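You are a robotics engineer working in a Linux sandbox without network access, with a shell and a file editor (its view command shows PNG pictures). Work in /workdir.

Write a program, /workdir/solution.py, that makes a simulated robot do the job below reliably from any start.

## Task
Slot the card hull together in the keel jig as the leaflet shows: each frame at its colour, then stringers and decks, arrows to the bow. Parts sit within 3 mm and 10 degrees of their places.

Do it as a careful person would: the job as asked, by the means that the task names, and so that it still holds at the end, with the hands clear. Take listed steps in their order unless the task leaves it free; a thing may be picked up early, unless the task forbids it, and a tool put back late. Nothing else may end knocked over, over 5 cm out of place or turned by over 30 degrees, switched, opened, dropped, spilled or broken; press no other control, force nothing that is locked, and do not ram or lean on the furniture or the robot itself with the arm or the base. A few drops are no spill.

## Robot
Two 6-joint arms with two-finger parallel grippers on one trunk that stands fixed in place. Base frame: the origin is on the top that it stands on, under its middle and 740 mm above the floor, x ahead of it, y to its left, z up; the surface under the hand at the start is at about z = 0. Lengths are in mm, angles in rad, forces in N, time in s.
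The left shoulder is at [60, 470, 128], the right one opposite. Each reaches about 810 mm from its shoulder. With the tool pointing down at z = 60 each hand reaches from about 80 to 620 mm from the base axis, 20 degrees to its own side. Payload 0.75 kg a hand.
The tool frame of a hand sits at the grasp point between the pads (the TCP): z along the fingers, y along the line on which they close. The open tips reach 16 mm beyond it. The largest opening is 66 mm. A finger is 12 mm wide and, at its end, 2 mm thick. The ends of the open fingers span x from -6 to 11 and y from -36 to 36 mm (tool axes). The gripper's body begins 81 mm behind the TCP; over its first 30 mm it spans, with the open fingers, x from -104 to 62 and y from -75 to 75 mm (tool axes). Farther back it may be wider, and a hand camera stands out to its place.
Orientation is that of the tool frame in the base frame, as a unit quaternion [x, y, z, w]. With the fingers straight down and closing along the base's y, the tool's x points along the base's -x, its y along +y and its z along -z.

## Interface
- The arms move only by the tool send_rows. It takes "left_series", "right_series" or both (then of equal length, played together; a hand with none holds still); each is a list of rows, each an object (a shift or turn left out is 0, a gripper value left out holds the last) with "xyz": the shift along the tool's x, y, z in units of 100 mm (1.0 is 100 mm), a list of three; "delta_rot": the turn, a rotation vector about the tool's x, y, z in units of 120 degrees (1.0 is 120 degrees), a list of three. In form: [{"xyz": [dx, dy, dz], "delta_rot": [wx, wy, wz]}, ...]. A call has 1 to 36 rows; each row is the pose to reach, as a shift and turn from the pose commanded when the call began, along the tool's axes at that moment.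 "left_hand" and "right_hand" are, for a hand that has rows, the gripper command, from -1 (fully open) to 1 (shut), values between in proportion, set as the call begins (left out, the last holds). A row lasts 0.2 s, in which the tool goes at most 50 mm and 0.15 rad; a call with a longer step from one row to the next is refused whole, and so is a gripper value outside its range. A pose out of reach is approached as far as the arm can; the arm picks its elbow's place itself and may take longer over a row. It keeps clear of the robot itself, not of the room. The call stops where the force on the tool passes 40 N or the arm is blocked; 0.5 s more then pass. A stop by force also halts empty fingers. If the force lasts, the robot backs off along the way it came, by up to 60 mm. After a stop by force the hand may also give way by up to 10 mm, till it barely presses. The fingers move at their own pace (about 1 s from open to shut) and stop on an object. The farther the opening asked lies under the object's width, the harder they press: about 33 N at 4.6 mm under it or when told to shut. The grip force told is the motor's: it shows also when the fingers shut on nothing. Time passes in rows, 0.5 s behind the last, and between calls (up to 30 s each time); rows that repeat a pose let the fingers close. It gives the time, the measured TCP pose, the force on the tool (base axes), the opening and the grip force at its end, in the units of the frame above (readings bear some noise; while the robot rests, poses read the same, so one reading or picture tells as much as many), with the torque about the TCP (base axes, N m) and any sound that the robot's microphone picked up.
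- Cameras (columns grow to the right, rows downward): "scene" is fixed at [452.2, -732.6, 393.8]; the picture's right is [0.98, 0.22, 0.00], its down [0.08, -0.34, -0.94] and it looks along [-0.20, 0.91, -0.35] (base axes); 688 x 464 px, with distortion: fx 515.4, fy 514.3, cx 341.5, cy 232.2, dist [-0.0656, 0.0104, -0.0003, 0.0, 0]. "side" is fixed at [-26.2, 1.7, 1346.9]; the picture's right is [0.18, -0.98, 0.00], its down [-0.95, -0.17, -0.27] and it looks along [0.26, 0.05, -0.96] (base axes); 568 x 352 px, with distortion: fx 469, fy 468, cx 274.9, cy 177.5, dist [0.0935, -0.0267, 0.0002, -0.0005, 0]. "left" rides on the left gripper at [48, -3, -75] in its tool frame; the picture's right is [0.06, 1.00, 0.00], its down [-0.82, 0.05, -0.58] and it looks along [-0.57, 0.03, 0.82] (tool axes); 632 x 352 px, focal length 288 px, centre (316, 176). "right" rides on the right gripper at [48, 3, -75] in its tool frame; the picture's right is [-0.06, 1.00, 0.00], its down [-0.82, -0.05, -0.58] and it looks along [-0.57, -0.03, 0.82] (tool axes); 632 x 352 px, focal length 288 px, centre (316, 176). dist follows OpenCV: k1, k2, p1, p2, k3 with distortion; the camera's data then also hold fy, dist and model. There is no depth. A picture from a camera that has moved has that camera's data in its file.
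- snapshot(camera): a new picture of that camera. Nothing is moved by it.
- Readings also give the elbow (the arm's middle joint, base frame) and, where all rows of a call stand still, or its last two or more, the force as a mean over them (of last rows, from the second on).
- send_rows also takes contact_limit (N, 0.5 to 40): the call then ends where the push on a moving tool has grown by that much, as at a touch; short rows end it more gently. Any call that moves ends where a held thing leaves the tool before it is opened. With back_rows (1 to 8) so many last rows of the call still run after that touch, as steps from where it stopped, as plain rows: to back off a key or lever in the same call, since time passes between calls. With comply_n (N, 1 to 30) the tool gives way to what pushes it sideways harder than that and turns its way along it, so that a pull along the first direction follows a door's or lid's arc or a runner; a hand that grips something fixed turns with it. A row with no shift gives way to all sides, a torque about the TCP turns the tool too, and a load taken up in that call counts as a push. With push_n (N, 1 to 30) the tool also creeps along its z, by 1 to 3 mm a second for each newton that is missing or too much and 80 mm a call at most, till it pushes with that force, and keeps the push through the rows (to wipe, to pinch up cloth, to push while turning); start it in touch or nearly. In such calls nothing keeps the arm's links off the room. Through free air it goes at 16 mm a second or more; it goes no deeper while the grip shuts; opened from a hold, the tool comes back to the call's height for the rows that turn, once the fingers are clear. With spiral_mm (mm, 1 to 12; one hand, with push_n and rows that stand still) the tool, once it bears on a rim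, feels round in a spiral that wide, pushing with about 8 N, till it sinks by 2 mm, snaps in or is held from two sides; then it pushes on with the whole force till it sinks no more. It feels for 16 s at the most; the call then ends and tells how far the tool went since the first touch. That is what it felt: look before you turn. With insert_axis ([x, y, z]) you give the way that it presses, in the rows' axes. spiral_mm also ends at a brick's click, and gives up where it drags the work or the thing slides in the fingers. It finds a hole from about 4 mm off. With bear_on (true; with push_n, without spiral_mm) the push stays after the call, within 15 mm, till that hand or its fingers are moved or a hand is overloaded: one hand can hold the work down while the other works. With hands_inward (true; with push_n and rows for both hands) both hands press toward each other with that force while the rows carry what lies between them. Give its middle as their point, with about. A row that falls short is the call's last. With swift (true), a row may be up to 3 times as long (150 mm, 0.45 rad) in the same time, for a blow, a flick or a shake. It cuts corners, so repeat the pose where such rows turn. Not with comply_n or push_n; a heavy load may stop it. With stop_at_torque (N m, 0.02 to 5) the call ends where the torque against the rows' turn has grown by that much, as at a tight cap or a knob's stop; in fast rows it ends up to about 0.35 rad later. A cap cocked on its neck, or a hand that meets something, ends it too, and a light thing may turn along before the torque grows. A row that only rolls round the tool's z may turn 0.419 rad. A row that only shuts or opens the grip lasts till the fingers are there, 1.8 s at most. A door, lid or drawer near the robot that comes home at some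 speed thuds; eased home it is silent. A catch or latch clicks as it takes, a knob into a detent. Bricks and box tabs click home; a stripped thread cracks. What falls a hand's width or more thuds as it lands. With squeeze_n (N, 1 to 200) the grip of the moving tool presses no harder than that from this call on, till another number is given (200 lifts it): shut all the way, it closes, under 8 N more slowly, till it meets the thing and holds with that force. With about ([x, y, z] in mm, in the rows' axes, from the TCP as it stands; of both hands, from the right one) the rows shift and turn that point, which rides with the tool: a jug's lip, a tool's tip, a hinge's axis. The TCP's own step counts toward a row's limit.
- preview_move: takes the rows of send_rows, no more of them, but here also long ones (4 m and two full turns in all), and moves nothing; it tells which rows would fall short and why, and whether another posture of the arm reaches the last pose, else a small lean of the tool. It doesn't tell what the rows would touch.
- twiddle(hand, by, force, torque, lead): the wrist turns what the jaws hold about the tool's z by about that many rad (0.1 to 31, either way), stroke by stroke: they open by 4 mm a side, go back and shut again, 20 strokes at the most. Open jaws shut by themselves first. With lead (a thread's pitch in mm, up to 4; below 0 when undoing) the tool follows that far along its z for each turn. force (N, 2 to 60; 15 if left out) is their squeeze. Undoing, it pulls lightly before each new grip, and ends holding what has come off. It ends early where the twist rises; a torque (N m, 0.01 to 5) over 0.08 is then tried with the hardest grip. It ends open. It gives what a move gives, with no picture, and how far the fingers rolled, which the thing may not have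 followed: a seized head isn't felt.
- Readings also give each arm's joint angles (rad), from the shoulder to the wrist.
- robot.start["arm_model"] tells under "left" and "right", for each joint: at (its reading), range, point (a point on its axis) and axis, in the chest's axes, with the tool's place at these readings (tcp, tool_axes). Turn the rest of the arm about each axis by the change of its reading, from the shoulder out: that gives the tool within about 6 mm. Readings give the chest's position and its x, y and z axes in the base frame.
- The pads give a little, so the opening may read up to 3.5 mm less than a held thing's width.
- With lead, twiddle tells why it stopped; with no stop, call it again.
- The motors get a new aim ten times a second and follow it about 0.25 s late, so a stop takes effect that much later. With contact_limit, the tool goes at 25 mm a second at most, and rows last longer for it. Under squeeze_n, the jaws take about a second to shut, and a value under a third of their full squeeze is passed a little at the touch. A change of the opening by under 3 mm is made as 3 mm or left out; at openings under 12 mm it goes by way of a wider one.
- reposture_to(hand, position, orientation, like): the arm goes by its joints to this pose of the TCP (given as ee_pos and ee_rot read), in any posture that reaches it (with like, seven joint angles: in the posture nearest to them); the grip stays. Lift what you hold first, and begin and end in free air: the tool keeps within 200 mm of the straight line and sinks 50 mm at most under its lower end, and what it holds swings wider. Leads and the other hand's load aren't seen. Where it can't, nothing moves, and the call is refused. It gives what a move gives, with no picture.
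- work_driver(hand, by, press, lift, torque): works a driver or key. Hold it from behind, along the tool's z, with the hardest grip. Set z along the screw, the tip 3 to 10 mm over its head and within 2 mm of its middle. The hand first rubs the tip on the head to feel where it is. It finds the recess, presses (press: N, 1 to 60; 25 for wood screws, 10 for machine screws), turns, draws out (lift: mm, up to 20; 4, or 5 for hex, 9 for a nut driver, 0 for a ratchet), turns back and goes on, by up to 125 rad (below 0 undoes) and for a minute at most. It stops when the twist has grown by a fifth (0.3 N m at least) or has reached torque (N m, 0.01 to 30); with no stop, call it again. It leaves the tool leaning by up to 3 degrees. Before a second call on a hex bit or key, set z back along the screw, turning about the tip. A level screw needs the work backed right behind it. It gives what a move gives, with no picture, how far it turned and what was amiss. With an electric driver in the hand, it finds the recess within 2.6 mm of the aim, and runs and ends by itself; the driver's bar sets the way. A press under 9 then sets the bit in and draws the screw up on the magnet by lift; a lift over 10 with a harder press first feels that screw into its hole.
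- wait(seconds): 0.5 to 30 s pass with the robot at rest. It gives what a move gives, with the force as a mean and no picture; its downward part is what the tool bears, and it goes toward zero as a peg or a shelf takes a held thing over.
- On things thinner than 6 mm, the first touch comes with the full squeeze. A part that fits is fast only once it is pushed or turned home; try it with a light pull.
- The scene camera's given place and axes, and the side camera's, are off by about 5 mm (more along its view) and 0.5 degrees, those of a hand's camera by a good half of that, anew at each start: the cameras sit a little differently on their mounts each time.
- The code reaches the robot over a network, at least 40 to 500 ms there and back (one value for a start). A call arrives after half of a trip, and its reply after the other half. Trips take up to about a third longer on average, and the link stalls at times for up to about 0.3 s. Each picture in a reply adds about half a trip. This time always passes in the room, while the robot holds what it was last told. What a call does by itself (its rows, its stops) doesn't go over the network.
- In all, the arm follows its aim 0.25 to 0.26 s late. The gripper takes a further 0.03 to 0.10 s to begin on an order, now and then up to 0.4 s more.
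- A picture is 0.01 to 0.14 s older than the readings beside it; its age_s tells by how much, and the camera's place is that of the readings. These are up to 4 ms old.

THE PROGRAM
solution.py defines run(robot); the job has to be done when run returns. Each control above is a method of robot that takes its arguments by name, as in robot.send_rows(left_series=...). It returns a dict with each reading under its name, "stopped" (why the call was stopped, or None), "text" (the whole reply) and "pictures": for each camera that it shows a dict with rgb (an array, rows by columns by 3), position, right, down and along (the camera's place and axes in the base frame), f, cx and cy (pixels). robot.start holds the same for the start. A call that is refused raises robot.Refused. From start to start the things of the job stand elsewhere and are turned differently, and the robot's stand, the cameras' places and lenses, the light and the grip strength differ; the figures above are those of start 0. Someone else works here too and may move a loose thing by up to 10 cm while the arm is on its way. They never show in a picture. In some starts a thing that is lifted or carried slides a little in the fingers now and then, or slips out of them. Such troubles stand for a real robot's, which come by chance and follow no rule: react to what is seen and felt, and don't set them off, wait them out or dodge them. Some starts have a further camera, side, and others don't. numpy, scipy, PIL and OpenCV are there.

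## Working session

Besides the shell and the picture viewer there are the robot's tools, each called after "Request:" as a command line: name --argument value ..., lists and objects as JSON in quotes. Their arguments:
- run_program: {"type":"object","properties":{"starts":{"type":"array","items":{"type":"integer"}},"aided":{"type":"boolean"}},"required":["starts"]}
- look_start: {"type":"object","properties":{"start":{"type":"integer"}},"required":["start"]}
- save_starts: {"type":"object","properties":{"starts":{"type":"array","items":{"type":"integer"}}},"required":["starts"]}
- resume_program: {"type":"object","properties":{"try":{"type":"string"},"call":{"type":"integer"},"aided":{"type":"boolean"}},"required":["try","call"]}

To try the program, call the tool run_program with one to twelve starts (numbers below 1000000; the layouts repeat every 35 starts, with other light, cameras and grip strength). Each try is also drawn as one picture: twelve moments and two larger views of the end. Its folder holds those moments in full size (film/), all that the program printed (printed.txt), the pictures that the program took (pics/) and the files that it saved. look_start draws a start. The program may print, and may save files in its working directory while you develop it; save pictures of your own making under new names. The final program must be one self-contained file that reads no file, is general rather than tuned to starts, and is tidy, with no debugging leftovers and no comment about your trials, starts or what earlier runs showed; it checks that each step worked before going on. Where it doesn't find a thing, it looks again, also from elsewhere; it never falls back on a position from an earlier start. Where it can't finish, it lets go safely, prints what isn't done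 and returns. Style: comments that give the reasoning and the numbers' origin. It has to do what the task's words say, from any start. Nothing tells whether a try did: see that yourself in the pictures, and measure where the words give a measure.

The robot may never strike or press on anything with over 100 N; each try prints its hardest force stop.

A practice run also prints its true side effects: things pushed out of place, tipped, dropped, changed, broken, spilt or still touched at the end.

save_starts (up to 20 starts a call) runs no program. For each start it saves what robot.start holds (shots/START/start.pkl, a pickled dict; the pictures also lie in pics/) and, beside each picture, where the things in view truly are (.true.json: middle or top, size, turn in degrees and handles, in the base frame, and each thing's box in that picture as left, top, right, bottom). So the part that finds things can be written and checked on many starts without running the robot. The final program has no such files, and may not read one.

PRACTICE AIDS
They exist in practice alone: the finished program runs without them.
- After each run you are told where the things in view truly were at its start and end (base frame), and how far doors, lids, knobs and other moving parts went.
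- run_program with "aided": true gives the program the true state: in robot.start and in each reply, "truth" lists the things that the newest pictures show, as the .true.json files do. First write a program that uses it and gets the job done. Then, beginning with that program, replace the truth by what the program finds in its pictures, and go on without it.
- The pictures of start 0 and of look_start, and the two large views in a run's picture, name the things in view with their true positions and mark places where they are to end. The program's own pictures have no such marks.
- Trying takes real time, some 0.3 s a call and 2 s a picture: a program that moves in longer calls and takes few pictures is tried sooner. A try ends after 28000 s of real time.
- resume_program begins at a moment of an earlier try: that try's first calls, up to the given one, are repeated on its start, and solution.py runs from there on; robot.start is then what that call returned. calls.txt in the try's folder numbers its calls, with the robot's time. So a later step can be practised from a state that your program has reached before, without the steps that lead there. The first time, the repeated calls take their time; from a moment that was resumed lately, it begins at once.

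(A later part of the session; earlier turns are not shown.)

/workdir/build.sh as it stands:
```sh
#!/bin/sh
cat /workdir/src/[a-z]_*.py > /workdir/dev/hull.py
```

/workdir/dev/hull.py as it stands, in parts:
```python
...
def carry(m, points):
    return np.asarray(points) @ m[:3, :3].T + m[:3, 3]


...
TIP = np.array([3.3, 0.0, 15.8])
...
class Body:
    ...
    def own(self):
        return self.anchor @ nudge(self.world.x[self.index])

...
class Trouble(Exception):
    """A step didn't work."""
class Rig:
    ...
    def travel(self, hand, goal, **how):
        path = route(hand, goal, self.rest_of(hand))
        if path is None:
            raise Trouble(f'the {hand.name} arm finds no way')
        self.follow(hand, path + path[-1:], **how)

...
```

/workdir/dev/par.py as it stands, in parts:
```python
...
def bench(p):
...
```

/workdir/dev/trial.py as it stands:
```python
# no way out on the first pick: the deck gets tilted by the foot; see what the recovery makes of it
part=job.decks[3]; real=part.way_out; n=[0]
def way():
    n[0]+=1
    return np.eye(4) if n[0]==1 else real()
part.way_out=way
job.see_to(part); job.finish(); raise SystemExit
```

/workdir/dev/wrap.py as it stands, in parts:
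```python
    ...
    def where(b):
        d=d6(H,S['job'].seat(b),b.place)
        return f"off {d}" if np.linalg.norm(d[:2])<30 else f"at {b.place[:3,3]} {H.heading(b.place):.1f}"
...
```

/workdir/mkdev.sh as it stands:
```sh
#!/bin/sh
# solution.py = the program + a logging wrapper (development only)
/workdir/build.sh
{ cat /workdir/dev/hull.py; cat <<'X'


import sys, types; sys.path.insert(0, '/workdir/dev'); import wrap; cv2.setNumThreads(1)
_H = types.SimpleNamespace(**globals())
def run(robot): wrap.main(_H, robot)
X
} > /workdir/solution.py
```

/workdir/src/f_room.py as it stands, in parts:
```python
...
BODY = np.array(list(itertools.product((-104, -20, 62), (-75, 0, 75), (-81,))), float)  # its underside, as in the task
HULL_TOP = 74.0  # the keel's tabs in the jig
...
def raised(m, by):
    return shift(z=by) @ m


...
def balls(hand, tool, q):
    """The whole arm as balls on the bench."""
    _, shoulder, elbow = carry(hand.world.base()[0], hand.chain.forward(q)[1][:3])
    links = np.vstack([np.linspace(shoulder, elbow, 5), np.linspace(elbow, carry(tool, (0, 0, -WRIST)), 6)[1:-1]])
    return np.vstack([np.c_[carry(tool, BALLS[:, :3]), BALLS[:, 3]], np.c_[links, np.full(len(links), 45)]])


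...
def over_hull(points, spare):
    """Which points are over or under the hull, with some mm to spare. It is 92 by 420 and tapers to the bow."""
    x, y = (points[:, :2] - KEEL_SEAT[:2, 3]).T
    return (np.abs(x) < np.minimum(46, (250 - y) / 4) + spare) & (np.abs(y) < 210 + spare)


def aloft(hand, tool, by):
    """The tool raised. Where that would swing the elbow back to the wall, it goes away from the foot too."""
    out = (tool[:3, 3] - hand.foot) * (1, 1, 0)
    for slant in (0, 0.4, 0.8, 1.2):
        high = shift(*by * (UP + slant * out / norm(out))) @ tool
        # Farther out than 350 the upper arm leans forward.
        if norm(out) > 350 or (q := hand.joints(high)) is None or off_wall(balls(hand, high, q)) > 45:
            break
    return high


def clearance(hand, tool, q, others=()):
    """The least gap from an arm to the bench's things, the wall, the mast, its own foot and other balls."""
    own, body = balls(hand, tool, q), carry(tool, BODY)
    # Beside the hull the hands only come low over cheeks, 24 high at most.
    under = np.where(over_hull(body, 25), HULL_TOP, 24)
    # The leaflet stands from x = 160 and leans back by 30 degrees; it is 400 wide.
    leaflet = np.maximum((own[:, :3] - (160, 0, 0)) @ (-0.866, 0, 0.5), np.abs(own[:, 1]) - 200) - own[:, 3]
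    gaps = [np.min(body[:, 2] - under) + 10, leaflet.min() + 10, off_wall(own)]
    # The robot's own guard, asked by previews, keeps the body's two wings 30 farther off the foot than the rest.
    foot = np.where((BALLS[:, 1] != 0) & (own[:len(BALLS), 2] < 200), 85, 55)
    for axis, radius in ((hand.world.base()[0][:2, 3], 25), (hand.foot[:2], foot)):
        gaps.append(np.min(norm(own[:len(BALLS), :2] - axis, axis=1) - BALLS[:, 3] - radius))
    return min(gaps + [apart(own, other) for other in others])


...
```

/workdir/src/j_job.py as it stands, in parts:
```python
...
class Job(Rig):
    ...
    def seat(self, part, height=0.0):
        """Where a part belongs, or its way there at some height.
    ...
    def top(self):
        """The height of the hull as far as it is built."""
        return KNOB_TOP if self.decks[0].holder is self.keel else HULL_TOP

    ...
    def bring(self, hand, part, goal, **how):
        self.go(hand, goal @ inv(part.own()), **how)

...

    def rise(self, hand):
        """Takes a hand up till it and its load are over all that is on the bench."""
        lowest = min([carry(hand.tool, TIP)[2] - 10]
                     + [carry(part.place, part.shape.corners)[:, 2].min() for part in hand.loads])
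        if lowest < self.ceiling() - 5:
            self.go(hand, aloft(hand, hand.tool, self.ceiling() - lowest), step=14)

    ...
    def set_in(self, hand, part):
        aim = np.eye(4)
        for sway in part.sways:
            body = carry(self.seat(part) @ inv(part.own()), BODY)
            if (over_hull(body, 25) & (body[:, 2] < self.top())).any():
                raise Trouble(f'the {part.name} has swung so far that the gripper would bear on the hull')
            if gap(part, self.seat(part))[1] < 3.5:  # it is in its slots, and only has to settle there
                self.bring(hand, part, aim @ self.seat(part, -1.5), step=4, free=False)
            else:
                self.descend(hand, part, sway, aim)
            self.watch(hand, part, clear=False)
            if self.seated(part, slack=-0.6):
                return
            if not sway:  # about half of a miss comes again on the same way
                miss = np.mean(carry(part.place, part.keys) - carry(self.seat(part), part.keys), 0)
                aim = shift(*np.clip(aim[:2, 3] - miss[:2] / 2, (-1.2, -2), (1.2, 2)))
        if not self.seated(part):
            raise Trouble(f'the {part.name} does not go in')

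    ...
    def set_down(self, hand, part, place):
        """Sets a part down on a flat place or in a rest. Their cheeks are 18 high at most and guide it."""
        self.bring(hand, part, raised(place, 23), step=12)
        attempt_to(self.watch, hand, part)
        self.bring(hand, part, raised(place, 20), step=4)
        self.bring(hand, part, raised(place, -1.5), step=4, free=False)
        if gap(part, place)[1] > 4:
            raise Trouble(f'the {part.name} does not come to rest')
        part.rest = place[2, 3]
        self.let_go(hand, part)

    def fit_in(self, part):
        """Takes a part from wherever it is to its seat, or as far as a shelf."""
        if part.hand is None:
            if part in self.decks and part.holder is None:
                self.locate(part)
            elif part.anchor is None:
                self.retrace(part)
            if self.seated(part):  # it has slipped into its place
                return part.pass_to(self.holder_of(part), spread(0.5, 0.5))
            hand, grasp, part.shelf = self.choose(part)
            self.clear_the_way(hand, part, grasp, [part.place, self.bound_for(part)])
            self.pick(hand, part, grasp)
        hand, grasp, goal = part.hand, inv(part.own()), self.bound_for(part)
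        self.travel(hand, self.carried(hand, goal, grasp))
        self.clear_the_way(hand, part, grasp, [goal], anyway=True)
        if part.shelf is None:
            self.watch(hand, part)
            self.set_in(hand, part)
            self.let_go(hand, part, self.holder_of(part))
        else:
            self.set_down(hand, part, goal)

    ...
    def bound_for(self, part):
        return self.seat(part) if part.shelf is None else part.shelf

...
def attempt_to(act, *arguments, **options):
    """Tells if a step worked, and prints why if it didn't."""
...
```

View /workdir/v/a.png

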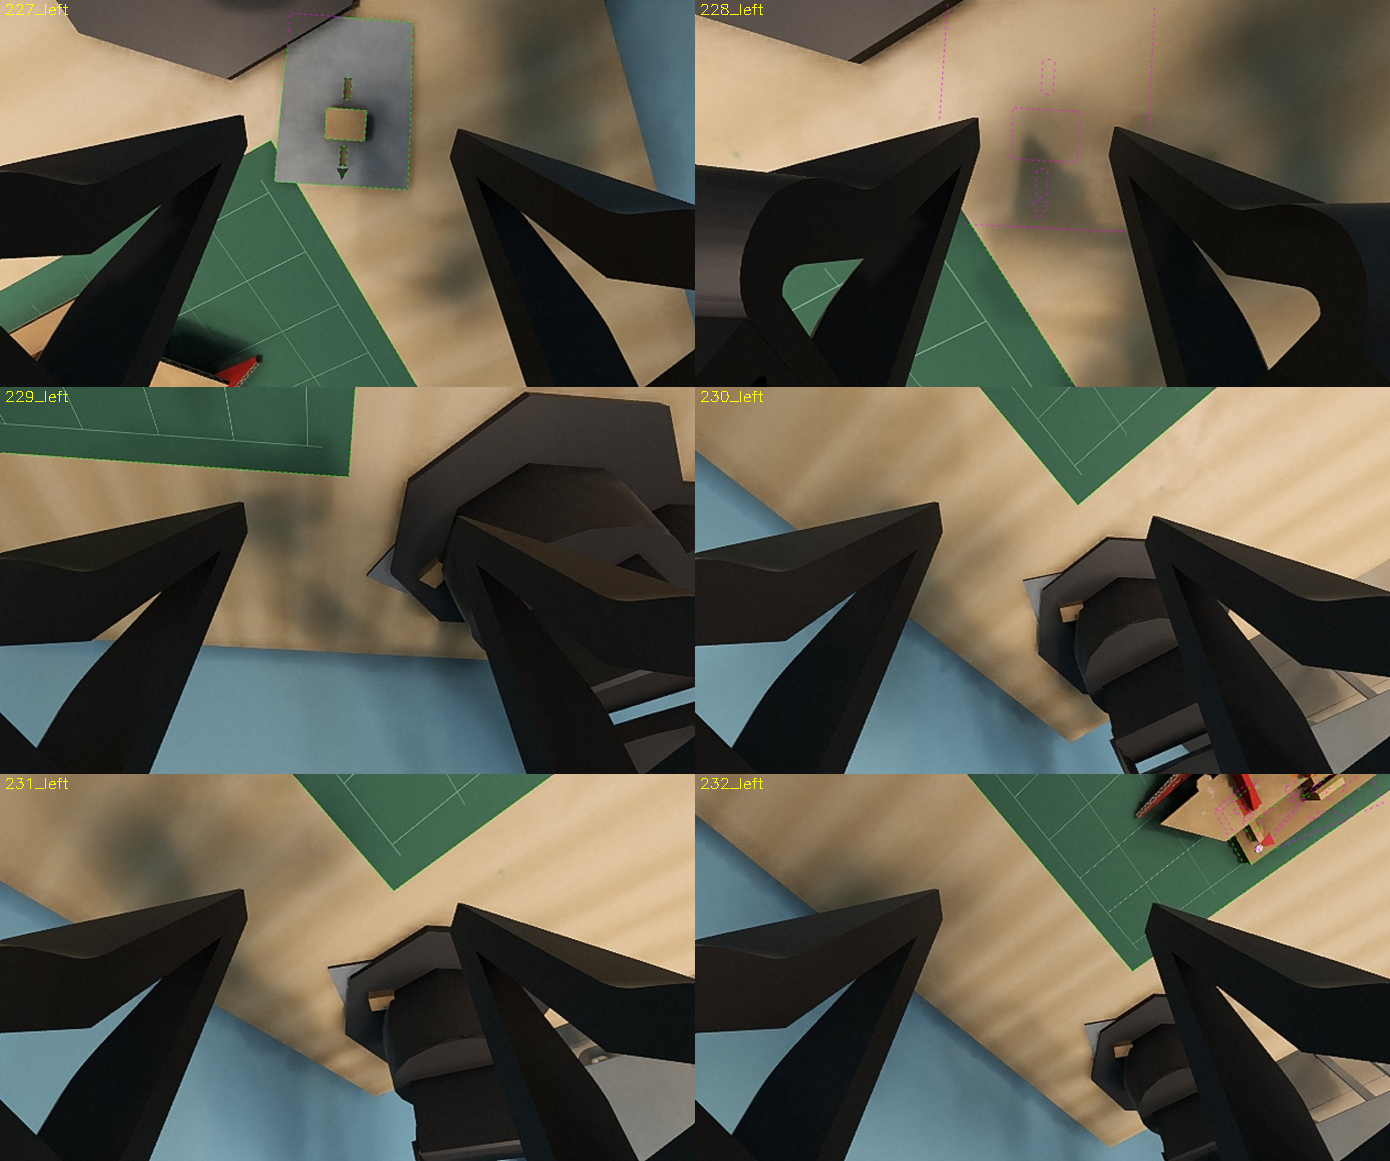

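```bash
cd /workdir; python3 - <<'E'
p='src/f_room.py'; s=open(p).read()
s=s.replace('''def aloft(hand, tool, by):''','''def headroom(tool, top):
    """How far the gripper's body is over a hull of that height, and beside it over the cheeks, 24 high at most."""
    body = carry(tool, BODY)
    return np.min(body[:, 2] - np.where(over_hull(body, 25), top, 24))


def aloft(hand, tool, by):''')
s=s.replace('''    own, body = balls(hand, tool, q), carry(tool, BODY)
    # Beside the hull the hands only come low over cheeks, 24 high at most.
    under = np.where(over_hull(body, 25), HULL_TOP, 24)
''','''    own = balls(hand, tool, q)
''')
s=s.replace("gaps = [np.min(body[:, 2] - under) + 10,","gaps = [headroom(tool, HULL_TOP) + 10,")
open(p,'w').write(s)

p='src/j_job.py'; s=open(p).read()
s=s.replace('''            body = carry(self.seat(part) @ inv(part.own()), BODY)
            if (over_hull(body, 25) & (body[:, 2] < self.top())).any():
                raise Trouble(f'the {part.name} has swung so far that the gripper would bear on the hull')
''','''            self.heed_swing(part)
''')
s=s.replace('''    def rise(self, hand):
        """Takes a hand up till it and its load are over all that is on the bench."""
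        lowest = min([carry(hand.tool, TIP)[2] - 10]
''','''    def heed_swing(self, part):
        """The hand leans to level a part that has swung in its fingers. That must not bring its body down on things."""
        if headroom(self.bound_for(part) @ inv(part.own()), self.top()) < 3:
            raise Trouble(f'the {part.name} has swung too far in the fingers')

    def rise(self, hand):
        """Takes a hand up till it and its load are over all that is on the bench."""
        lowest = min([carry(hand.tool, TIP)[2] - 10, *carry(hand.tool, BODY)[:, 2]]
''')
s=s.replace('''        hand, grasp, goal = part.hand, inv(part.own()), self.bound_for(part)
        self.travel(''','''        self.heed_swing(part)
        hand, grasp, goal = part.hand, inv(part.own()), self.bound_for(part)
        self.travel(''')
s=s.replace('''        attempt_to(self.watch, hand, part)
        self.bring(hand, part, raised(place, 20), step=4)''','''        attempt_to(self.watch, hand, part)
        self.bring(hand, part, raised(place, 20), step=4)''')
open(p,'w').write(s)
E
grep -n "def set_down" -A12 src/j_job.py; ./mkdev.sh;  awk 'length>120' dev/hull.py
```

```text
369:    def set_down(self, hand, part, place):
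370-        """Sets a part down on a flat place or in a rest. Their cheeks are 18 high at most and guide it."""
371-        self.bring(hand, part, raised(place, 23), step=12)
372-        attempt_to(self.watch, hand, part)
373-        self.bring(hand, part, raised(place, 20), step=4)
374-        self.bring(hand, part, raised(place, -1.5), step=4, free=False)
375-        if gap(part, place)[1] > 4:
376-            raise Trouble(f'the {part.name} does not come to rest')
377-        part.rest = place[2, 3]
378-        self.let_go(hand, part)
379-
380-    def fit_in(self, part):
381-        """Takes a part from wherever it is to its seat, or as far as a shelf."""
```

```bash
cd /workdir; python3 - <<'E'
p='src/j_job.py'; s=open(p).read()
s=s.replace('''    def heed_swing(self, part):
        """The hand leans to level a part that has swung in its fingers. That must not bring its body down on things."""
        if headroom(self.bound_for(part) @ inv(part.own()), self.top()) < 3:''','''    def heed_swing(self, part, place):
        """The hand leans to level a part that has swung in its fingers. That must not bring its body down on things."""
        if headroom(place @ inv(part.own()), self.top()) < 3:''')
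s=s.replace('''            self.heed_swing(part)
            if gap''','''            self.heed_swing(part, self.seat(part))
            if gap''')
s=s.replace('''        self.heed_swing(part)
        hand, grasp, goal = part.hand, inv(part.own()), self.bound_for(part)
''','''        hand, grasp, goal = part.hand, inv(part.own()), self.bound_for(part)
        self.heed_swing(part, goal)
''')
s=s.replace('''        attempt_to(self.watch, hand, part)
        self.bring(hand, part, raised(place, 20), step=4)''','''        attempt_to(self.watch, hand, part)
        self.heed_swing(part, place)
        self.bring(hand, part, raised(place, 20), step=4)''')
open(p,'w').write(s)
E
./mkdev.sh;  awk 'length>120' dev/hull.py; grep -n heed_swing dev/hull.py
```

```text
1834:    def heed_swing(self, part, place):
1884:            self.heed_swing(part, self.seat(part))
1910:        self.heed_swing(part, place)
1931:        self.heed_swing(part, goal)
```

Request:
resume_program --try "020_start1212" --call 540

```text
start 1212: the program ran to its end; ended at 1589 s after 328 calls; force stops 0; side effects: none; picture: runs/025_start1212/film.png
truly, at the start (base frame, mm): keel middle [523.0, 75.0, 36.0], turned -90.0 degrees; red frame middle [385.0, 30.0, 31.0], turned -90.0 degrees; orange frame middle [385.0, 190.0, 31.0], turned -90.0 degrees; yellow frame middle [385.0, -50.0, 31.0], turned -90.0 degrees; green frame middle [385.0, 110.0, 31.0], turned -90.0 degrees; teal frame middle [385.0, 230.0, 31.0], turned -90.0 degrees; blue frame middle [385.0, -90.0, 31.0], turned -90.0 degrees; purple frame middle [385.0, 150.0, 31.0], turned -90.0 degrees; pink frame middle [385.0, -10.0, 31.0], turned -90.0 degrees; black frame middle [385.0, 70.0, 31.0],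 turned -90.0 degrees; stringer middle [459.0, 70.0, 14.0], turned -90.0 degrees; stringer middle [491.0, 70.0, 14.0], turned -90.0 degrees; bow deck middle [427.0, -163.0, 10.0], turned -22.0 degrees; fore deck middle [387.0, 351.0, 10.0], turned 27.0 degrees; middle deck middle [104.0, -167.0, 10.0], turned 152.0 degrees; stern deck middle [207.0, 486.0, 10.0], turned 149.0 degrees
truly, at the end (base frame, mm): keel middle [267.0, 74.0, 44.0], turned -90.0 degrees; red frame middle [267.0, 220.0, 41.0], turned -90.0 degrees; orange frame middle [267.0, 177.0, 41.0], turned -90.0 degrees; yellow frame middle [267.0, 135.0, 41.0], turned -92.0 degrees; green frame middle [267.0, 93.0, 41.0], turned -91.0 degrees; teal frame middle [267.0, 51.0, 41.0], turned -91.0 degrees; blue frame middle [267.0, 10.0, 41.0], turned -91.0 degrees; purple frame middle [267.0, -33.0, 41.0], turned -90.0 degrees; pink frame middle [267.0, -74.0, 41.0], turned -90.0 degrees; black frame middle [267.0, -116.0, 41.0], turned -89.0 degrees; stringer middle [289.0, 31.0, 58.0], turned -90.0 degrees; stringer middle [245.0, 30.0, 58.0], turned -90.0 degrees; bow deck middle [267.0, 230.0, 76.0], turned -90.0 degrees; fore deck middle [267.0, 115.0, 76.0], turned -90.0 degrees; middle deck middle [267.0, 9.0, 76.0], turned -90.0 degrees; stern deck middle [115.0, 511.0, 10.0], turned 144.0 degrees
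A step failed: the stern deck has swung too far in the fingers.
A step failed: the stern deck has swung too far in the fingers.
A step failed: the stern deck is not where it was.
A step failed: the stern deck is nowhere to be seen.
A step failed: the stern deck is nowhere to be seen.
A step failed: the stern deck is nowhere to be seen.
A step failed: the stern deck is nowhere to be seen.
A step failed: the stern deck is nowhere to be seen.
A step failed: the stern deck is nowhere to be seen.
A step failed: the stern deck is nowhere to be seen.
A step failed: the stern deck cannot be put in its place.
Not in place: stern deck.
real 744 cpu 86 sim 1588.9
```

```bash
cd /workdir; grep -v "see \|spot\|arrow" runs/025_start1212/log.txt | cut -c1-170 | sed -n 8,42p; rm dev/trial.py; ./mkdev.sh
```

```text
   844.2 c545 l 31 to [-162.3  406.1  123.7] miss [-0.3 -0.6 -0.6  0.1  0.3  0.4] open 65.9 grip 0.1 F [12.  0. -0.]
   847.0 c547 l  8 to [-162.2  406.    47.2] miss [ 0.2  0.8  1.1  0.1 -0.1  0.2] open 42.2 grip 0.0 F [2. 0. 9.]
   848.9 c549 l  5 to [-161.9  406.    22.2] miss [ 0.3 -0.   0.2 -0.1 -0.3  0.1] open 42.2 grip 0.0 F [2. 0. 8.]
   851.0 c551 l  6 to [-161.2  405.8   22. ] miss [-0.4  0.2  0.1  0.1  0.1  0.1] open 23.3 grip 13.2 F [-1.  0.  1.]
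   852.9 c552 l  5 to [-161.6  406.    45. ] miss [ 0.3 -0.5 -0.2 -0.  -0.   0.1] open 23.3 grip 12.8 F [  1.   3. -13.]
   855.1 c553 l  8 to [-161.3  405.5  133.7] miss [-0.2 -1.5 -1.  -0.2  0.2 -0.1] open 23.3 grip 13.3 F [  3.   2. -10.]
      ->  at [-168.2  408.   104.9] -121.2
   857.4 c555 l  4 to [-161.3  403.4  170.2] miss [ 1.9 -1.2 -0.9 -0.  -0.1 -0.4] open 23.3 grip 13.9 F [  3.   0. -10.]
TROUBLE the stern deck has swung too far in the fingers
RECOVER [c555] stern deck
FIT_IN [c555] stern deck
TROUBLE the stern deck has swung too far in the fingers
RECOVER [c555] stern deck
PUT_BACK [c555] stern deck
RELEASE [c555] stern deck
   860.1 c556 r  9 to [-120.  -365.2  214.6] miss [ 0.4  0.6  0.1  0.2 -0.2 -0.1] open 65.9 grip 0.1 F [-6. -6. -7.]
   861.2 c557 l  2 to [-161.9  406.   170.4] miss [ 0.5 -1.  -1.6  0.2  0.2  0. ] open 23.3 grip 12.9 F [13. -4.  3.]
   867.2 c558 l 26 to [-161.9  406.    24.2] miss [ 0.8  0.9  2.3  0.2 -0.1  0. ] open 23.3 grip 12.6 F [ 3. -0. 11.]
   869.1 c559 l  6 to [-161.2  406.9   26.5] miss [-0.   0.  -0.3  0.1 -0.  -0.1] open 36.3 grip 0.0 F [-5.  2. -3.]
   871.5 c560 l  9 to [-161.2  406.9  133.7] miss [ 0.9 -0.8 -0.7 -0.2 -0.2 -0.2] open 36.3 grip 0.0 F [  2.  -1. -11.]
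FIT_IN [c560] stern deck
LOCATE [c560] stern deck
INSPECT [c560] stern deck
   877.4 c561 l 22 to [-181.5  317.3  150. ] miss [ 0.7  1.7  0.9 -0.2 -0.  -0.2] open 65.9 grip 0.0 F [-6.  8. -7.]
      ->  at [-176.1  415.9    0.1] -121.9
PICK [c562] left stern deck  grasp [ 0.  10.   8.5] z [-0.0, -0.34, -0.94]
   885.3 c563 l 23 to [-160.3  406.1  123.7] miss [ 1.   1.7  2.2  0.2 -0.   0. ] open 65.9 grip 0.0 F [-0.  1.  5.]
   887.9 c565 l  8 to [-160.2  406.1   47.3] miss [ 1.2  0.8  1.9  0.   0.1 -0.2] open 42.2 grip 0.1 F [1. 0. 7.]
      SEEK FAILED stern deck
TROUBLE the stern deck is not where it was
RECOVER [c566] stern deck
   890.7 c567 l  8 to [-158.8  406.9  133.7] miss [ 0.3 -1.4 -0.3 -0.1  0.   0.2] open 42.2 grip 0.1 F [  2.   1. -10.]
FIT_IN [c567] stern deck
LOCATE [c567] stern deck
INSPECT [c567] stern deck
```

Request:
run_program --starts '[57,42,40,45,59,102,48,62]'

```text
start 57: the program ran to its end; ended at 856 s after 590 calls; force stops 0; side effects: none; picture: runs/026_start57/film.png
truly, at the start (base frame, mm): keel middle [523.0, 75.0, 36.0], turned -90.0 degrees; red frame middle [385.0, 30.0, 31.0], turned -90.0 degrees; orange frame middle [385.0, 190.0, 31.0], turned -90.0 degrees; yellow frame middle [385.0, -50.0, 31.0], turned -90.0 degrees; green frame middle [385.0, 110.0, 31.0], turned -90.0 degrees; teal frame middle [385.0, 230.0, 31.0], turned -90.0 degrees; blue frame middle [385.0, -90.0, 31.0], turned -90.0 degrees; purple frame middle [385.0, 150.0, 31.0], turned -90.0 degrees; pink frame middle [385.0, -10.0, 31.0], turned -90.0 degrees; black frame middle [385.0, 70.0, 31.0], turned -90.0 degrees; stringer middle [459.0, 70.0, 14.0], turned -90.0 degrees; stringer middle [491.0, 70.0, 14.0],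 turned -90.0 degrees; bow deck middle [427.0, -163.0, 10.0], turned -22.0 degrees; fore deck middle [387.0, 351.0, 10.0], turned 27.0 degrees; middle deck middle [104.0, -167.0, 10.0], turned 152.0 degrees; stern deck middle [207.0, 486.0, 10.0], turned 149.0 degrees
truly, at the end (base frame, mm): keel middle [267.0, 75.0, 44.0], turned -90.0 degrees; red frame middle [267.0, 221.0, 41.0], turned -90.0 degrees; orange frame middle [267.0, 179.0, 41.0], turned -90.0 degrees; yellow frame middle [267.0, 136.0, 41.0], turned -89.0 degrees; green frame middle [267.0, 94.0, 41.0], turned -89.0 degrees; teal frame middle [267.0, 52.0, 41.0], turned -89.0 degrees; blue frame middle [267.0, 11.0, 41.0], turned -89.0 degrees; purple frame middle [267.0, -32.0, 41.0], turned -89.0 degrees; pink frame middle [267.0, -74.0, 41.0], turned -90.0 degrees; black frame middle [267.0, -115.0, 41.0], turned -90.0 degrees; stringer middle [289.0, 31.0, 58.0], turned -90.0 degrees; stringer middle [245.0, 31.0, 58.0], turned -90.0 degrees; bow deck middle [267.0, 231.0, 76.0], turned -90.0 degrees; fore deck middle [267.0, 116.0, 76.0], turned -90.0 degrees; middle deck middle [266.0, 10.0, 76.0], turned -90.0 degrees; stern deck middle [267.0, -83.0, 76.0], turned -90.0 degrees
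The hull is built.
real 1061 cpu 78 sim 856.2

start 42: the program ran to its end; ended at 826 s after 590 calls; force stops 0; side effects: none; picture: runs/026_start42/film.png
truly, at the start (base frame, mm): keel middle [523.0, 75.0, 36.0], turned -90.0 degrees; red frame middle [385.0, 30.0, 31.0], turned -90.0 degrees; orange frame middle [385.0, 190.0, 31.0], turned -90.0 degrees; yellow frame middle [385.0, -50.0, 31.0], turned -90.0 degrees; green frame middle [385.0, 110.0, 31.0], turned -90.0 degrees; teal frame middle [385.0, 230.0, 31.0], turned -90.0 degrees; blue frame middle [385.0, -90.0, 31.0], turned -90.0 degrees; purple frame middle [385.0, 150.0, 31.0], turned -90.0 degrees; pink frame middle [385.0, -10.0, 31.0], turned -90.0 degrees; black frame middle [385.0, 70.0, 31.0], turned -90.0 degrees; stringer middle [459.0, 70.0, 14.0], turned -90.0 degrees; stringer middle [491.0, 70.0, 14.0], turned -90.0 degrees; bow deck middle [322.0, -189.0, 10.0], turned 73.0 degrees; fore deck middle [392.0, 401.0, 10.0], turned 84.0 degrees; middle deck middle [160.0, -92.0, 10.0], turned 93.0 degrees; stern deck middle [218.0, 418.0, 10.0], turned -43.0 degrees
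truly, at the end (base frame, mm): keel middle [267.0, 75.0, 44.0], turned -90.0 degrees; red frame middle [267.0, 220.0, 41.0], turned -90.0 degrees; orange frame middle [267.0, 178.0, 41.0], turned -90.0 degrees; yellow frame middle [267.0, 136.0, 41.0], turned -85.0 degrees; green frame middle [267.0, 94.0, 41.0], turned -85.0 degrees; teal frame middle [267.0, 52.0, 41.0], turned -85.0 degrees; blue frame middle [267.0, 10.0, 41.0], turned -85.0 degrees; purple frame middle [267.0, -32.0, 41.0], turned -85.0 degrees; pink frame middle [267.0, -74.0, 41.0], turned -90.0 degrees; black frame middle [267.0, -115.0, 41.0], turned -90.0 degrees; stringer middle [289.0, 33.0, 58.0], turned -90.0 degrees; stringer middle [245.0, 31.0, 58.0], turned -90.0 degrees; bow deck middle [267.0, 232.0, 76.0], turned -90.0 degrees; fore deck middle [267.0, 115.0, 76.0], turned -90.0 degrees; middle deck middle [267.0, 11.0, 76.0], turned -90.0 degrees; stern deck middle [267.0, -83.0, 76.0], turned -90.0 degrees
The hull is built.
real 1035 cpu 84 sim 825.7

start 40: the program ran to its end; ended at 1056 s after 699 calls; force stops 0; side effects: none; picture: runs/026_start40/film.png
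truly, at the start (base frame, mm): keel middle [473.0, 75.0, 36.0], turned -90.0 degrees; red frame middle [335.0, 30.0, 31.0], turned -90.0 degrees; orange frame middle [335.0, 190.0, 31.0], turned -90.0 degrees; yellow frame middle [335.0, -50.0, 31.0], turned -90.0 degrees; green frame middle [335.0, 110.0, 31.0], turned -90.0 degrees; teal frame middle [335.0, 230.0, 31.0], turned -90.0 degrees; blue frame middle [335.0, -90.0, 31.0], turned -90.0 degrees; purple frame middle [335.0, 150.0, 31.0], turned -90.0 degrees; pink frame middle [335.0, -10.0, 31.0], turned -90.0 degrees; black frame middle [335.0, 70.0, 31.0], turned -90.0 degrees; stringer middle [409.0, 70.0, 14.0], turned -90.0 degrees; stringer middle [441.0, 70.0, 14.0], turned -90.0 degrees; bow deck middle [357.0, -222.0, 10.0], turned 157.0 degrees; fore deck middle [377.0, 471.0, 10.0], turned -110.0 degrees; middle deck middle [153.0, -208.0, 10.0], turned -66.0 degrees; stern deck middle [149.0, 327.0, 10.0], turned 8.0 degrees
truly, at the end (base frame, mm): keel middle [217.0, 75.0, 44.0], turned -90.0 degrees; red frame middle [217.0, 220.0, 41.0], turned -90.0 degrees; orange frame middle [217.0, 178.0, 41.0], turned -90.0 degrees; yellow frame middle [217.0, 136.0, 41.0], turned -92.0 degrees; green frame middle [217.0, 94.0, 41.0], turned -93.0 degrees; teal frame middle [217.0, 52.0, 41.0], turned -93.0 degrees; blue frame middle [217.0, 10.0, 41.0], turned -92.0 degrees; purple frame middle [217.0, -32.0, 41.0], turned -92.0 degrees; pink frame middle [217.0, -74.0, 41.0], turned -92.0 degrees; black frame middle [217.0, -116.0, 41.0], turned -90.0 degrees; stringer middle [239.0, 32.0, 58.0], turned -90.0 degrees; stringer middle [195.0, 33.0, 58.0], turned -90.0 degrees; bow deck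 middle [219.0, 126.0, 80.0], turned 89.0 degrees; fore deck middle [217.0, 115.0, 76.0], turned -90.0 degrees; middle deck middle [217.0, 10.0, 76.0], turned -90.0 degrees; stern deck middle [218.0, -84.0, 76.0], turned -90.0 degrees
A step failed: the stern deck has swung too far in the fingers.
A step failed: the stern deck has swung too far in the fingers.
The bow deck does not show well in the hull.
The hull is built.
real 1344 cpu 122 sim 1055.8

start 45: the program ran to its end; ended at 838 s after 593 calls; force stops 0; side effects: none; picture: runs/026_start45/film.png
truly, at the start (base frame, mm): keel middle [473.0, 25.0, 36.0], turned -90.0 degrees; red frame middle [335.0, -20.0, 31.0], turned -90.0 degrees; orange frame middle [335.0, 140.0, 31.0], turned -90.0 degrees; yellow frame middle [335.0, -100.0, 31.0], turned -90.0 degrees; green frame middle [335.0, 60.0, 31.0], turned -90.0 degrees; teal frame middle [335.0, 180.0, 31.0], turned -90.0 degrees; blue frame middle [335.0, -140.0, 31.0], turned -90.0 degrees; purple frame middle [335.0, 100.0, 31.0], turned -90.0 degrees; pink frame middle [335.0, -60.0, 31.0], turned -90.0 degrees; black frame middle [335.0, 20.0, 31.0], turned -90.0 degrees; stringer middle [409.0, 20.0, 14.0], turned -90.0 degrees; stringer middle [441.0, 20.0, 14.0], turned -90.0 degrees; bow deck middle [295.0, -239.0, 10.0], turned -173.0 degrees; fore deck middle [352.0, 346.0, 10.0], turned -52.0 degrees; middle deck middle [98.0, -274.0, 10.0], turned 138.0 degrees; stern deck middle [86.0, 300.0, 10.0], turned -25.0 degrees
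truly, at the end (base frame, mm): keel middle [217.0, 26.0, 44.0], turned -90.0 degrees; red frame middle [217.0, 171.0, 41.0], turned -90.0 degrees; orange frame middle [217.0, 129.0, 41.0], turned -90.0 degrees; yellow frame middle [217.0, 87.0, 41.0], turned -89.0 degrees; green frame middle [217.0, 45.0, 41.0], turned -88.0 degrees; teal frame middle [217.0, 2.0, 41.0], turned -89.0 degrees; blue frame middle [217.0, -40.0, 41.0], turned -89.0 degrees; purple frame middle [217.0, -82.0, 41.0], turned -90.0 degrees; pink frame middle [217.0, -123.0, 41.0], turned -90.0 degrees; black frame middle [217.0, -165.0, 41.0], turned -90.0 degrees; stringer middle [239.0, -17.0, 58.0], turned -90.0 degrees; stringer middle [195.0, -19.0, 58.0], turned -90.0 degrees; bow deck middle [217.0, 182.0, 76.0], turned -90.0 degrees; fore deck middle [217.0, 66.0, 76.0], turned -90.0 degrees; middle deck middle [217.0, -40.0, 76.0], turned -90.0 degrees; stern deck middle [217.0, -134.0, 76.0], turned -90.0 degrees
The hull is built.
real 1095 cpu 88 sim 838.0

start 59: the program ran to its end; ended at 959 s after 601 calls; force stops 0; side effects: none; picture: runs/026_start59/film.png
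truly, at the start (base frame, mm): keel middle [473.0, 25.0, 36.0], turned -90.0 degrees; red frame middle [335.0, -20.0, 31.0], turned -90.0 degrees; orange frame middle [335.0, 140.0, 31.0], turned -90.0 degrees; yellow frame middle [335.0, -100.0, 31.0], turned -90.0 degrees; green frame middle [335.0, 60.0, 31.0], turned -90.0 degrees; teal frame middle [335.0, 180.0, 31.0], turned -90.0 degrees; blue frame middle [335.0, -140.0, 31.0], turned -90.0 degrees; purple frame middle [335.0, 100.0, 31.0], turned -90.0 degrees; pink frame middle [335.0, -60.0, 31.0], turned -90.0 degrees; black frame middle [335.0, 20.0, 31.0], turned -90.0 degrees; stringer middle [409.0, 20.0, 14.0], turned -90.0 degrees; stringer middle [441.0, 20.0, 14.0], turned -90.0 degrees; bow deck middle [374.0, -218.0, 10.0], turned -29.0 degrees; fore deck middle [340.0, 439.0, 10.0], turned -41.0 degrees; middle deck middle [206.0, -279.0, 10.0], turned 52.0 degrees; stern deck middle [49.0, 307.0, 10.0], turned 69.0 degrees
truly, at the end (base frame, mm): keel middle [217.0, 25.0, 44.0], turned -90.0 degrees; red frame middle [217.0, 171.0, 41.0], turned -90.0 degrees; orange frame middle [217.0, 129.0, 41.0], turned -90.0 degrees; yellow frame middle [217.0, 87.0, 41.0], turned -91.0 degrees; green frame middle [217.0, 45.0, 41.0], turned -91.0 degrees; teal frame middle [217.0, 3.0, 41.0], turned -91.0 degrees; blue frame middle [217.0, -40.0, 41.0], turned -90.0 degrees; purple frame middle [217.0, -82.0, 41.0], turned -90.0 degrees; pink frame middle [217.0, -124.0, 41.0], turned -90.0 degrees; black frame middle [217.0, -166.0, 41.0], turned -90.0 degrees; stringer middle [239.0, -20.0, 58.0], turned -90.0 degrees; stringer middle [195.0, -20.0, 58.0], turned -90.0 degrees; bow deck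 middle [217.0, 181.0, 76.0], turned -90.0 degrees; fore deck middle [217.0, 65.0, 76.0], turned -90.0 degrees; middle deck middle [216.0, -40.0, 76.0], turned -90.0 degrees; stern deck middle [217.0, -134.0, 76.0], turned -90.0 degrees
The hull is built.
real 1174 cpu 78 sim 958.4

start 102: the program ran to its end; ended at 1108 s after 617 calls; force stops 0; side effects: none; picture: runs/026_start102/film.png
truly, at the start (base frame, mm): keel middle [473.0, 25.0, 36.0], turned -90.0 degrees; red frame middle [335.0, -20.0, 31.0], turned -90.0 degrees; orange frame middle [335.0, 140.0, 31.0], turned -90.0 degrees; yellow frame middle [335.0, -100.0, 31.0], turned -90.0 degrees; green frame middle [335.0, 60.0, 31.0], turned -90.0 degrees; teal frame middle [335.0, 180.0, 31.0], turned -90.0 degrees; blue frame middle [335.0, -140.0, 31.0], turned -90.0 degrees; purple frame middle [335.0, 100.0, 31.0], turned -90.0 degrees; pink frame middle [335.0, -60.0, 31.0], turned -90.0 degrees; black frame middle [335.0, 20.0, 31.0], turned -90.0 degrees; stringer middle [409.0, 20.0, 14.0], turned -90.0 degrees; stringer middle [441.0, 20.0, 14.0], turned -90.0 degrees; bow deck middle [354.0, -196.0, 10.0], turned -1.0 degrees; fore deck middle [435.0, 345.0, 10.0], turned -170.0 degrees; middle deck middle [24.0, -270.0, 10.0], turned -37.0 degrees; stern deck middle [91.0, 324.0, 10.0], turned -176.0 degrees
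truly, at the end (base frame, mm): keel middle [217.0, 25.0, 44.0], turned -90.0 degrees; red frame middle [217.0, 170.0, 41.0], turned -90.0 degrees; orange frame middle [217.0, 128.0, 41.0], turned -90.0 degrees; yellow frame middle [217.0, 86.0, 41.0], turned -90.0 degrees; green frame middle [217.0, 44.0, 41.0], turned -91.0 degrees; teal frame middle [217.0, 2.0, 41.0], turned -90.0 degrees; blue frame middle [217.0, -40.0, 41.0], turned -90.0 degrees; purple frame middle [217.0, -82.0, 41.0], turned -90.0 degrees; pink frame middle [217.0, -124.0, 41.0], turned -90.0 degrees; black frame middle [217.0, -166.0, 41.0], turned -90.0 degrees; stringer middle [239.0, -19.0, 58.0], turned -90.0 degrees; stringer middle [195.0, -20.0, 58.0], turned -90.0 degrees; bow deck middle [217.0, 180.0, 76.0], turned -90.0 degrees; fore deck middle [217.0, 65.0, 76.0], turned -90.0 degrees; middle deck middle [217.0, -40.0, 76.0], turned -90.0 degrees; stern deck middle [217.0, -134.0, 76.0], turned -90.0 degrees
A step failed: the stern deck has swung too far in the fingers.
A step failed: the stern deck has swung too far in the fingers.
The hull is built.
real 1314 cpu 94 sim 1108.1

start 48: the program ran to its end; ended at 798 s after 558 calls; force stops 0; side effects: none; picture: runs/026_start48/film.png
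truly, at the start (base frame, mm): keel middle [473.0, 75.0, 36.0], turned -90.0 degrees; red frame middle [335.0, 30.0, 31.0], turned -90.0 degrees; orange frame middle [335.0, 190.0, 31.0], turned -90.0 degrees; yellow frame middle [335.0, -50.0, 31.0], turned -90.0 degrees; green frame middle [335.0, 110.0, 31.0], turned -90.0 degrees; teal frame middle [335.0, 230.0, 31.0], turned -90.0 degrees; blue frame middle [335.0, -90.0, 31.0], turned -90.0 degrees; purple frame middle [335.0, 150.0, 31.0], turned -90.0 degrees; pink frame middle [335.0, -10.0, 31.0], turned -90.0 degrees; black frame middle [335.0, 70.0, 31.0], turned -90.0 degrees; stringer middle [409.0, 70.0, 14.0], turned -90.0 degrees; stringer middle [441.0, 70.0, 14.0], turned -90.0 degrees; bow deck middle [295.0, -246.0, 10.0], turned 78.0 degrees; fore deck middle [271.0, 407.0, 10.0], turned -32.0 degrees; middle deck middle [138.0, -271.0, 10.0], turned -72.0 degrees; stern deck middle [115.0, 129.0, 10.0], turned 46.0 degrees
truly, at the end (base frame, mm): keel middle [217.0, 75.0, 44.0], turned -90.0 degrees; red frame middle [217.0, 220.0, 41.0], turned -90.0 degrees; orange frame middle [217.0, 178.0, 41.0], turned -90.0 degrees; yellow frame middle [217.0, 136.0, 41.0], turned -89.0 degrees; green frame middle [217.0, 94.0, 41.0], turned -89.0 degrees; teal frame middle [217.0, 52.0, 41.0], turned -89.0 degrees; blue frame middle [217.0, 10.0, 41.0], turned -90.0 degrees; purple frame middle [217.0, -32.0, 41.0], turned -90.0 degrees; pink frame middle [217.0, -74.0, 41.0], turned -90.0 degrees; black frame middle [217.0, -116.0, 41.0], turned -90.0 degrees; stringer middle [238.0, 31.0, 58.0], turned -90.0 degrees; stringer middle [194.0, 32.0, 58.0], turned -90.0 degrees; bow deck middle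 [216.0, 231.0, 76.0], turned -90.0 degrees; fore deck middle [217.0, 115.0, 76.0], turned -90.0 degrees; middle deck middle [216.0, 10.0, 76.0], turned -90.0 degrees; stern deck middle [217.0, -83.0, 76.0], turned -90.0 degrees
The hull is built.
real 1005 cpu 71 sim 797.9

start 62: the program ran to its end; ended at 975 s after 632 calls; force stops 0; side effects: none; picture: runs/026_start62/film.png
truly, at the start (base frame, mm): keel middle [523.0, 25.0, 36.0], turned -90.0 degrees; red frame middle [385.0, -20.0, 31.0], turned -90.0 degrees; orange frame middle [385.0, 140.0, 31.0], turned -90.0 degrees; yellow frame middle [385.0, -100.0, 31.0], turned -90.0 degrees; green frame middle [385.0, 60.0, 31.0], turned -90.0 degrees; teal frame middle [385.0, 180.0, 31.0], turned -90.0 degrees; blue frame middle [385.0, -140.0, 31.0], turned -90.0 degrees; purple frame middle [385.0, 100.0, 31.0], turned -90.0 degrees; pink frame middle [385.0, -60.0, 31.0], turned -90.0 degrees; black frame middle [385.0, 20.0, 31.0], turned -90.0 degrees; stringer middle [459.0, 20.0, 14.0], turned -90.0 degrees; stringer middle [491.0, 20.0, 14.0], turned -90.0 degrees; bow deck middle [369.0, -236.0, 10.0], turned -142.0 degrees; fore deck middle [425.0, 283.0, 10.0], turned -179.0 degrees; middle deck middle [170.0, -114.0, 10.0], turned 53.0 degrees; stern deck middle [171.0, 329.0, 10.0], turned 64.0 degrees
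truly, at the end (base frame, mm): keel middle [267.0, 25.0, 44.0], turned -90.0 degrees; red frame middle [267.0, 170.0, 41.0], turned -90.0 degrees; orange frame middle [267.0, 128.0, 41.0], turned -90.0 degrees; yellow frame middle [267.0, 86.0, 41.0], turned -90.0 degrees; green frame middle [267.0, 44.0, 41.0], turned -90.0 degrees; teal frame middle [267.0, 2.0, 41.0], turned -90.0 degrees; blue frame middle [267.0, -40.0, 41.0], turned -90.0 degrees; purple frame middle [267.0, -82.0, 41.0], turned -90.0 degrees; pink frame middle [267.0, -124.0, 41.0], turned -90.0 degrees; black frame middle [267.0, -166.0, 41.0], turned -90.0 degrees; stringer middle [289.0, -19.0, 58.0], turned -90.0 degrees; stringer middle [245.0, -18.0, 58.0], turned -90.0 degrees; bow deck middle [267.0, 181.0, 76.0], turned -90.0 degrees; fore deck middle [267.0, 65.0, 76.0], turned -90.0 degrees; middle deck middle [267.0, -40.0, 76.0], turned -90.0 degrees; stern deck middle [267.0, -134.0, 76.0], turned -90.0 degrees
The hull is built.
real 1256 cpu 104 sim 974.6
```

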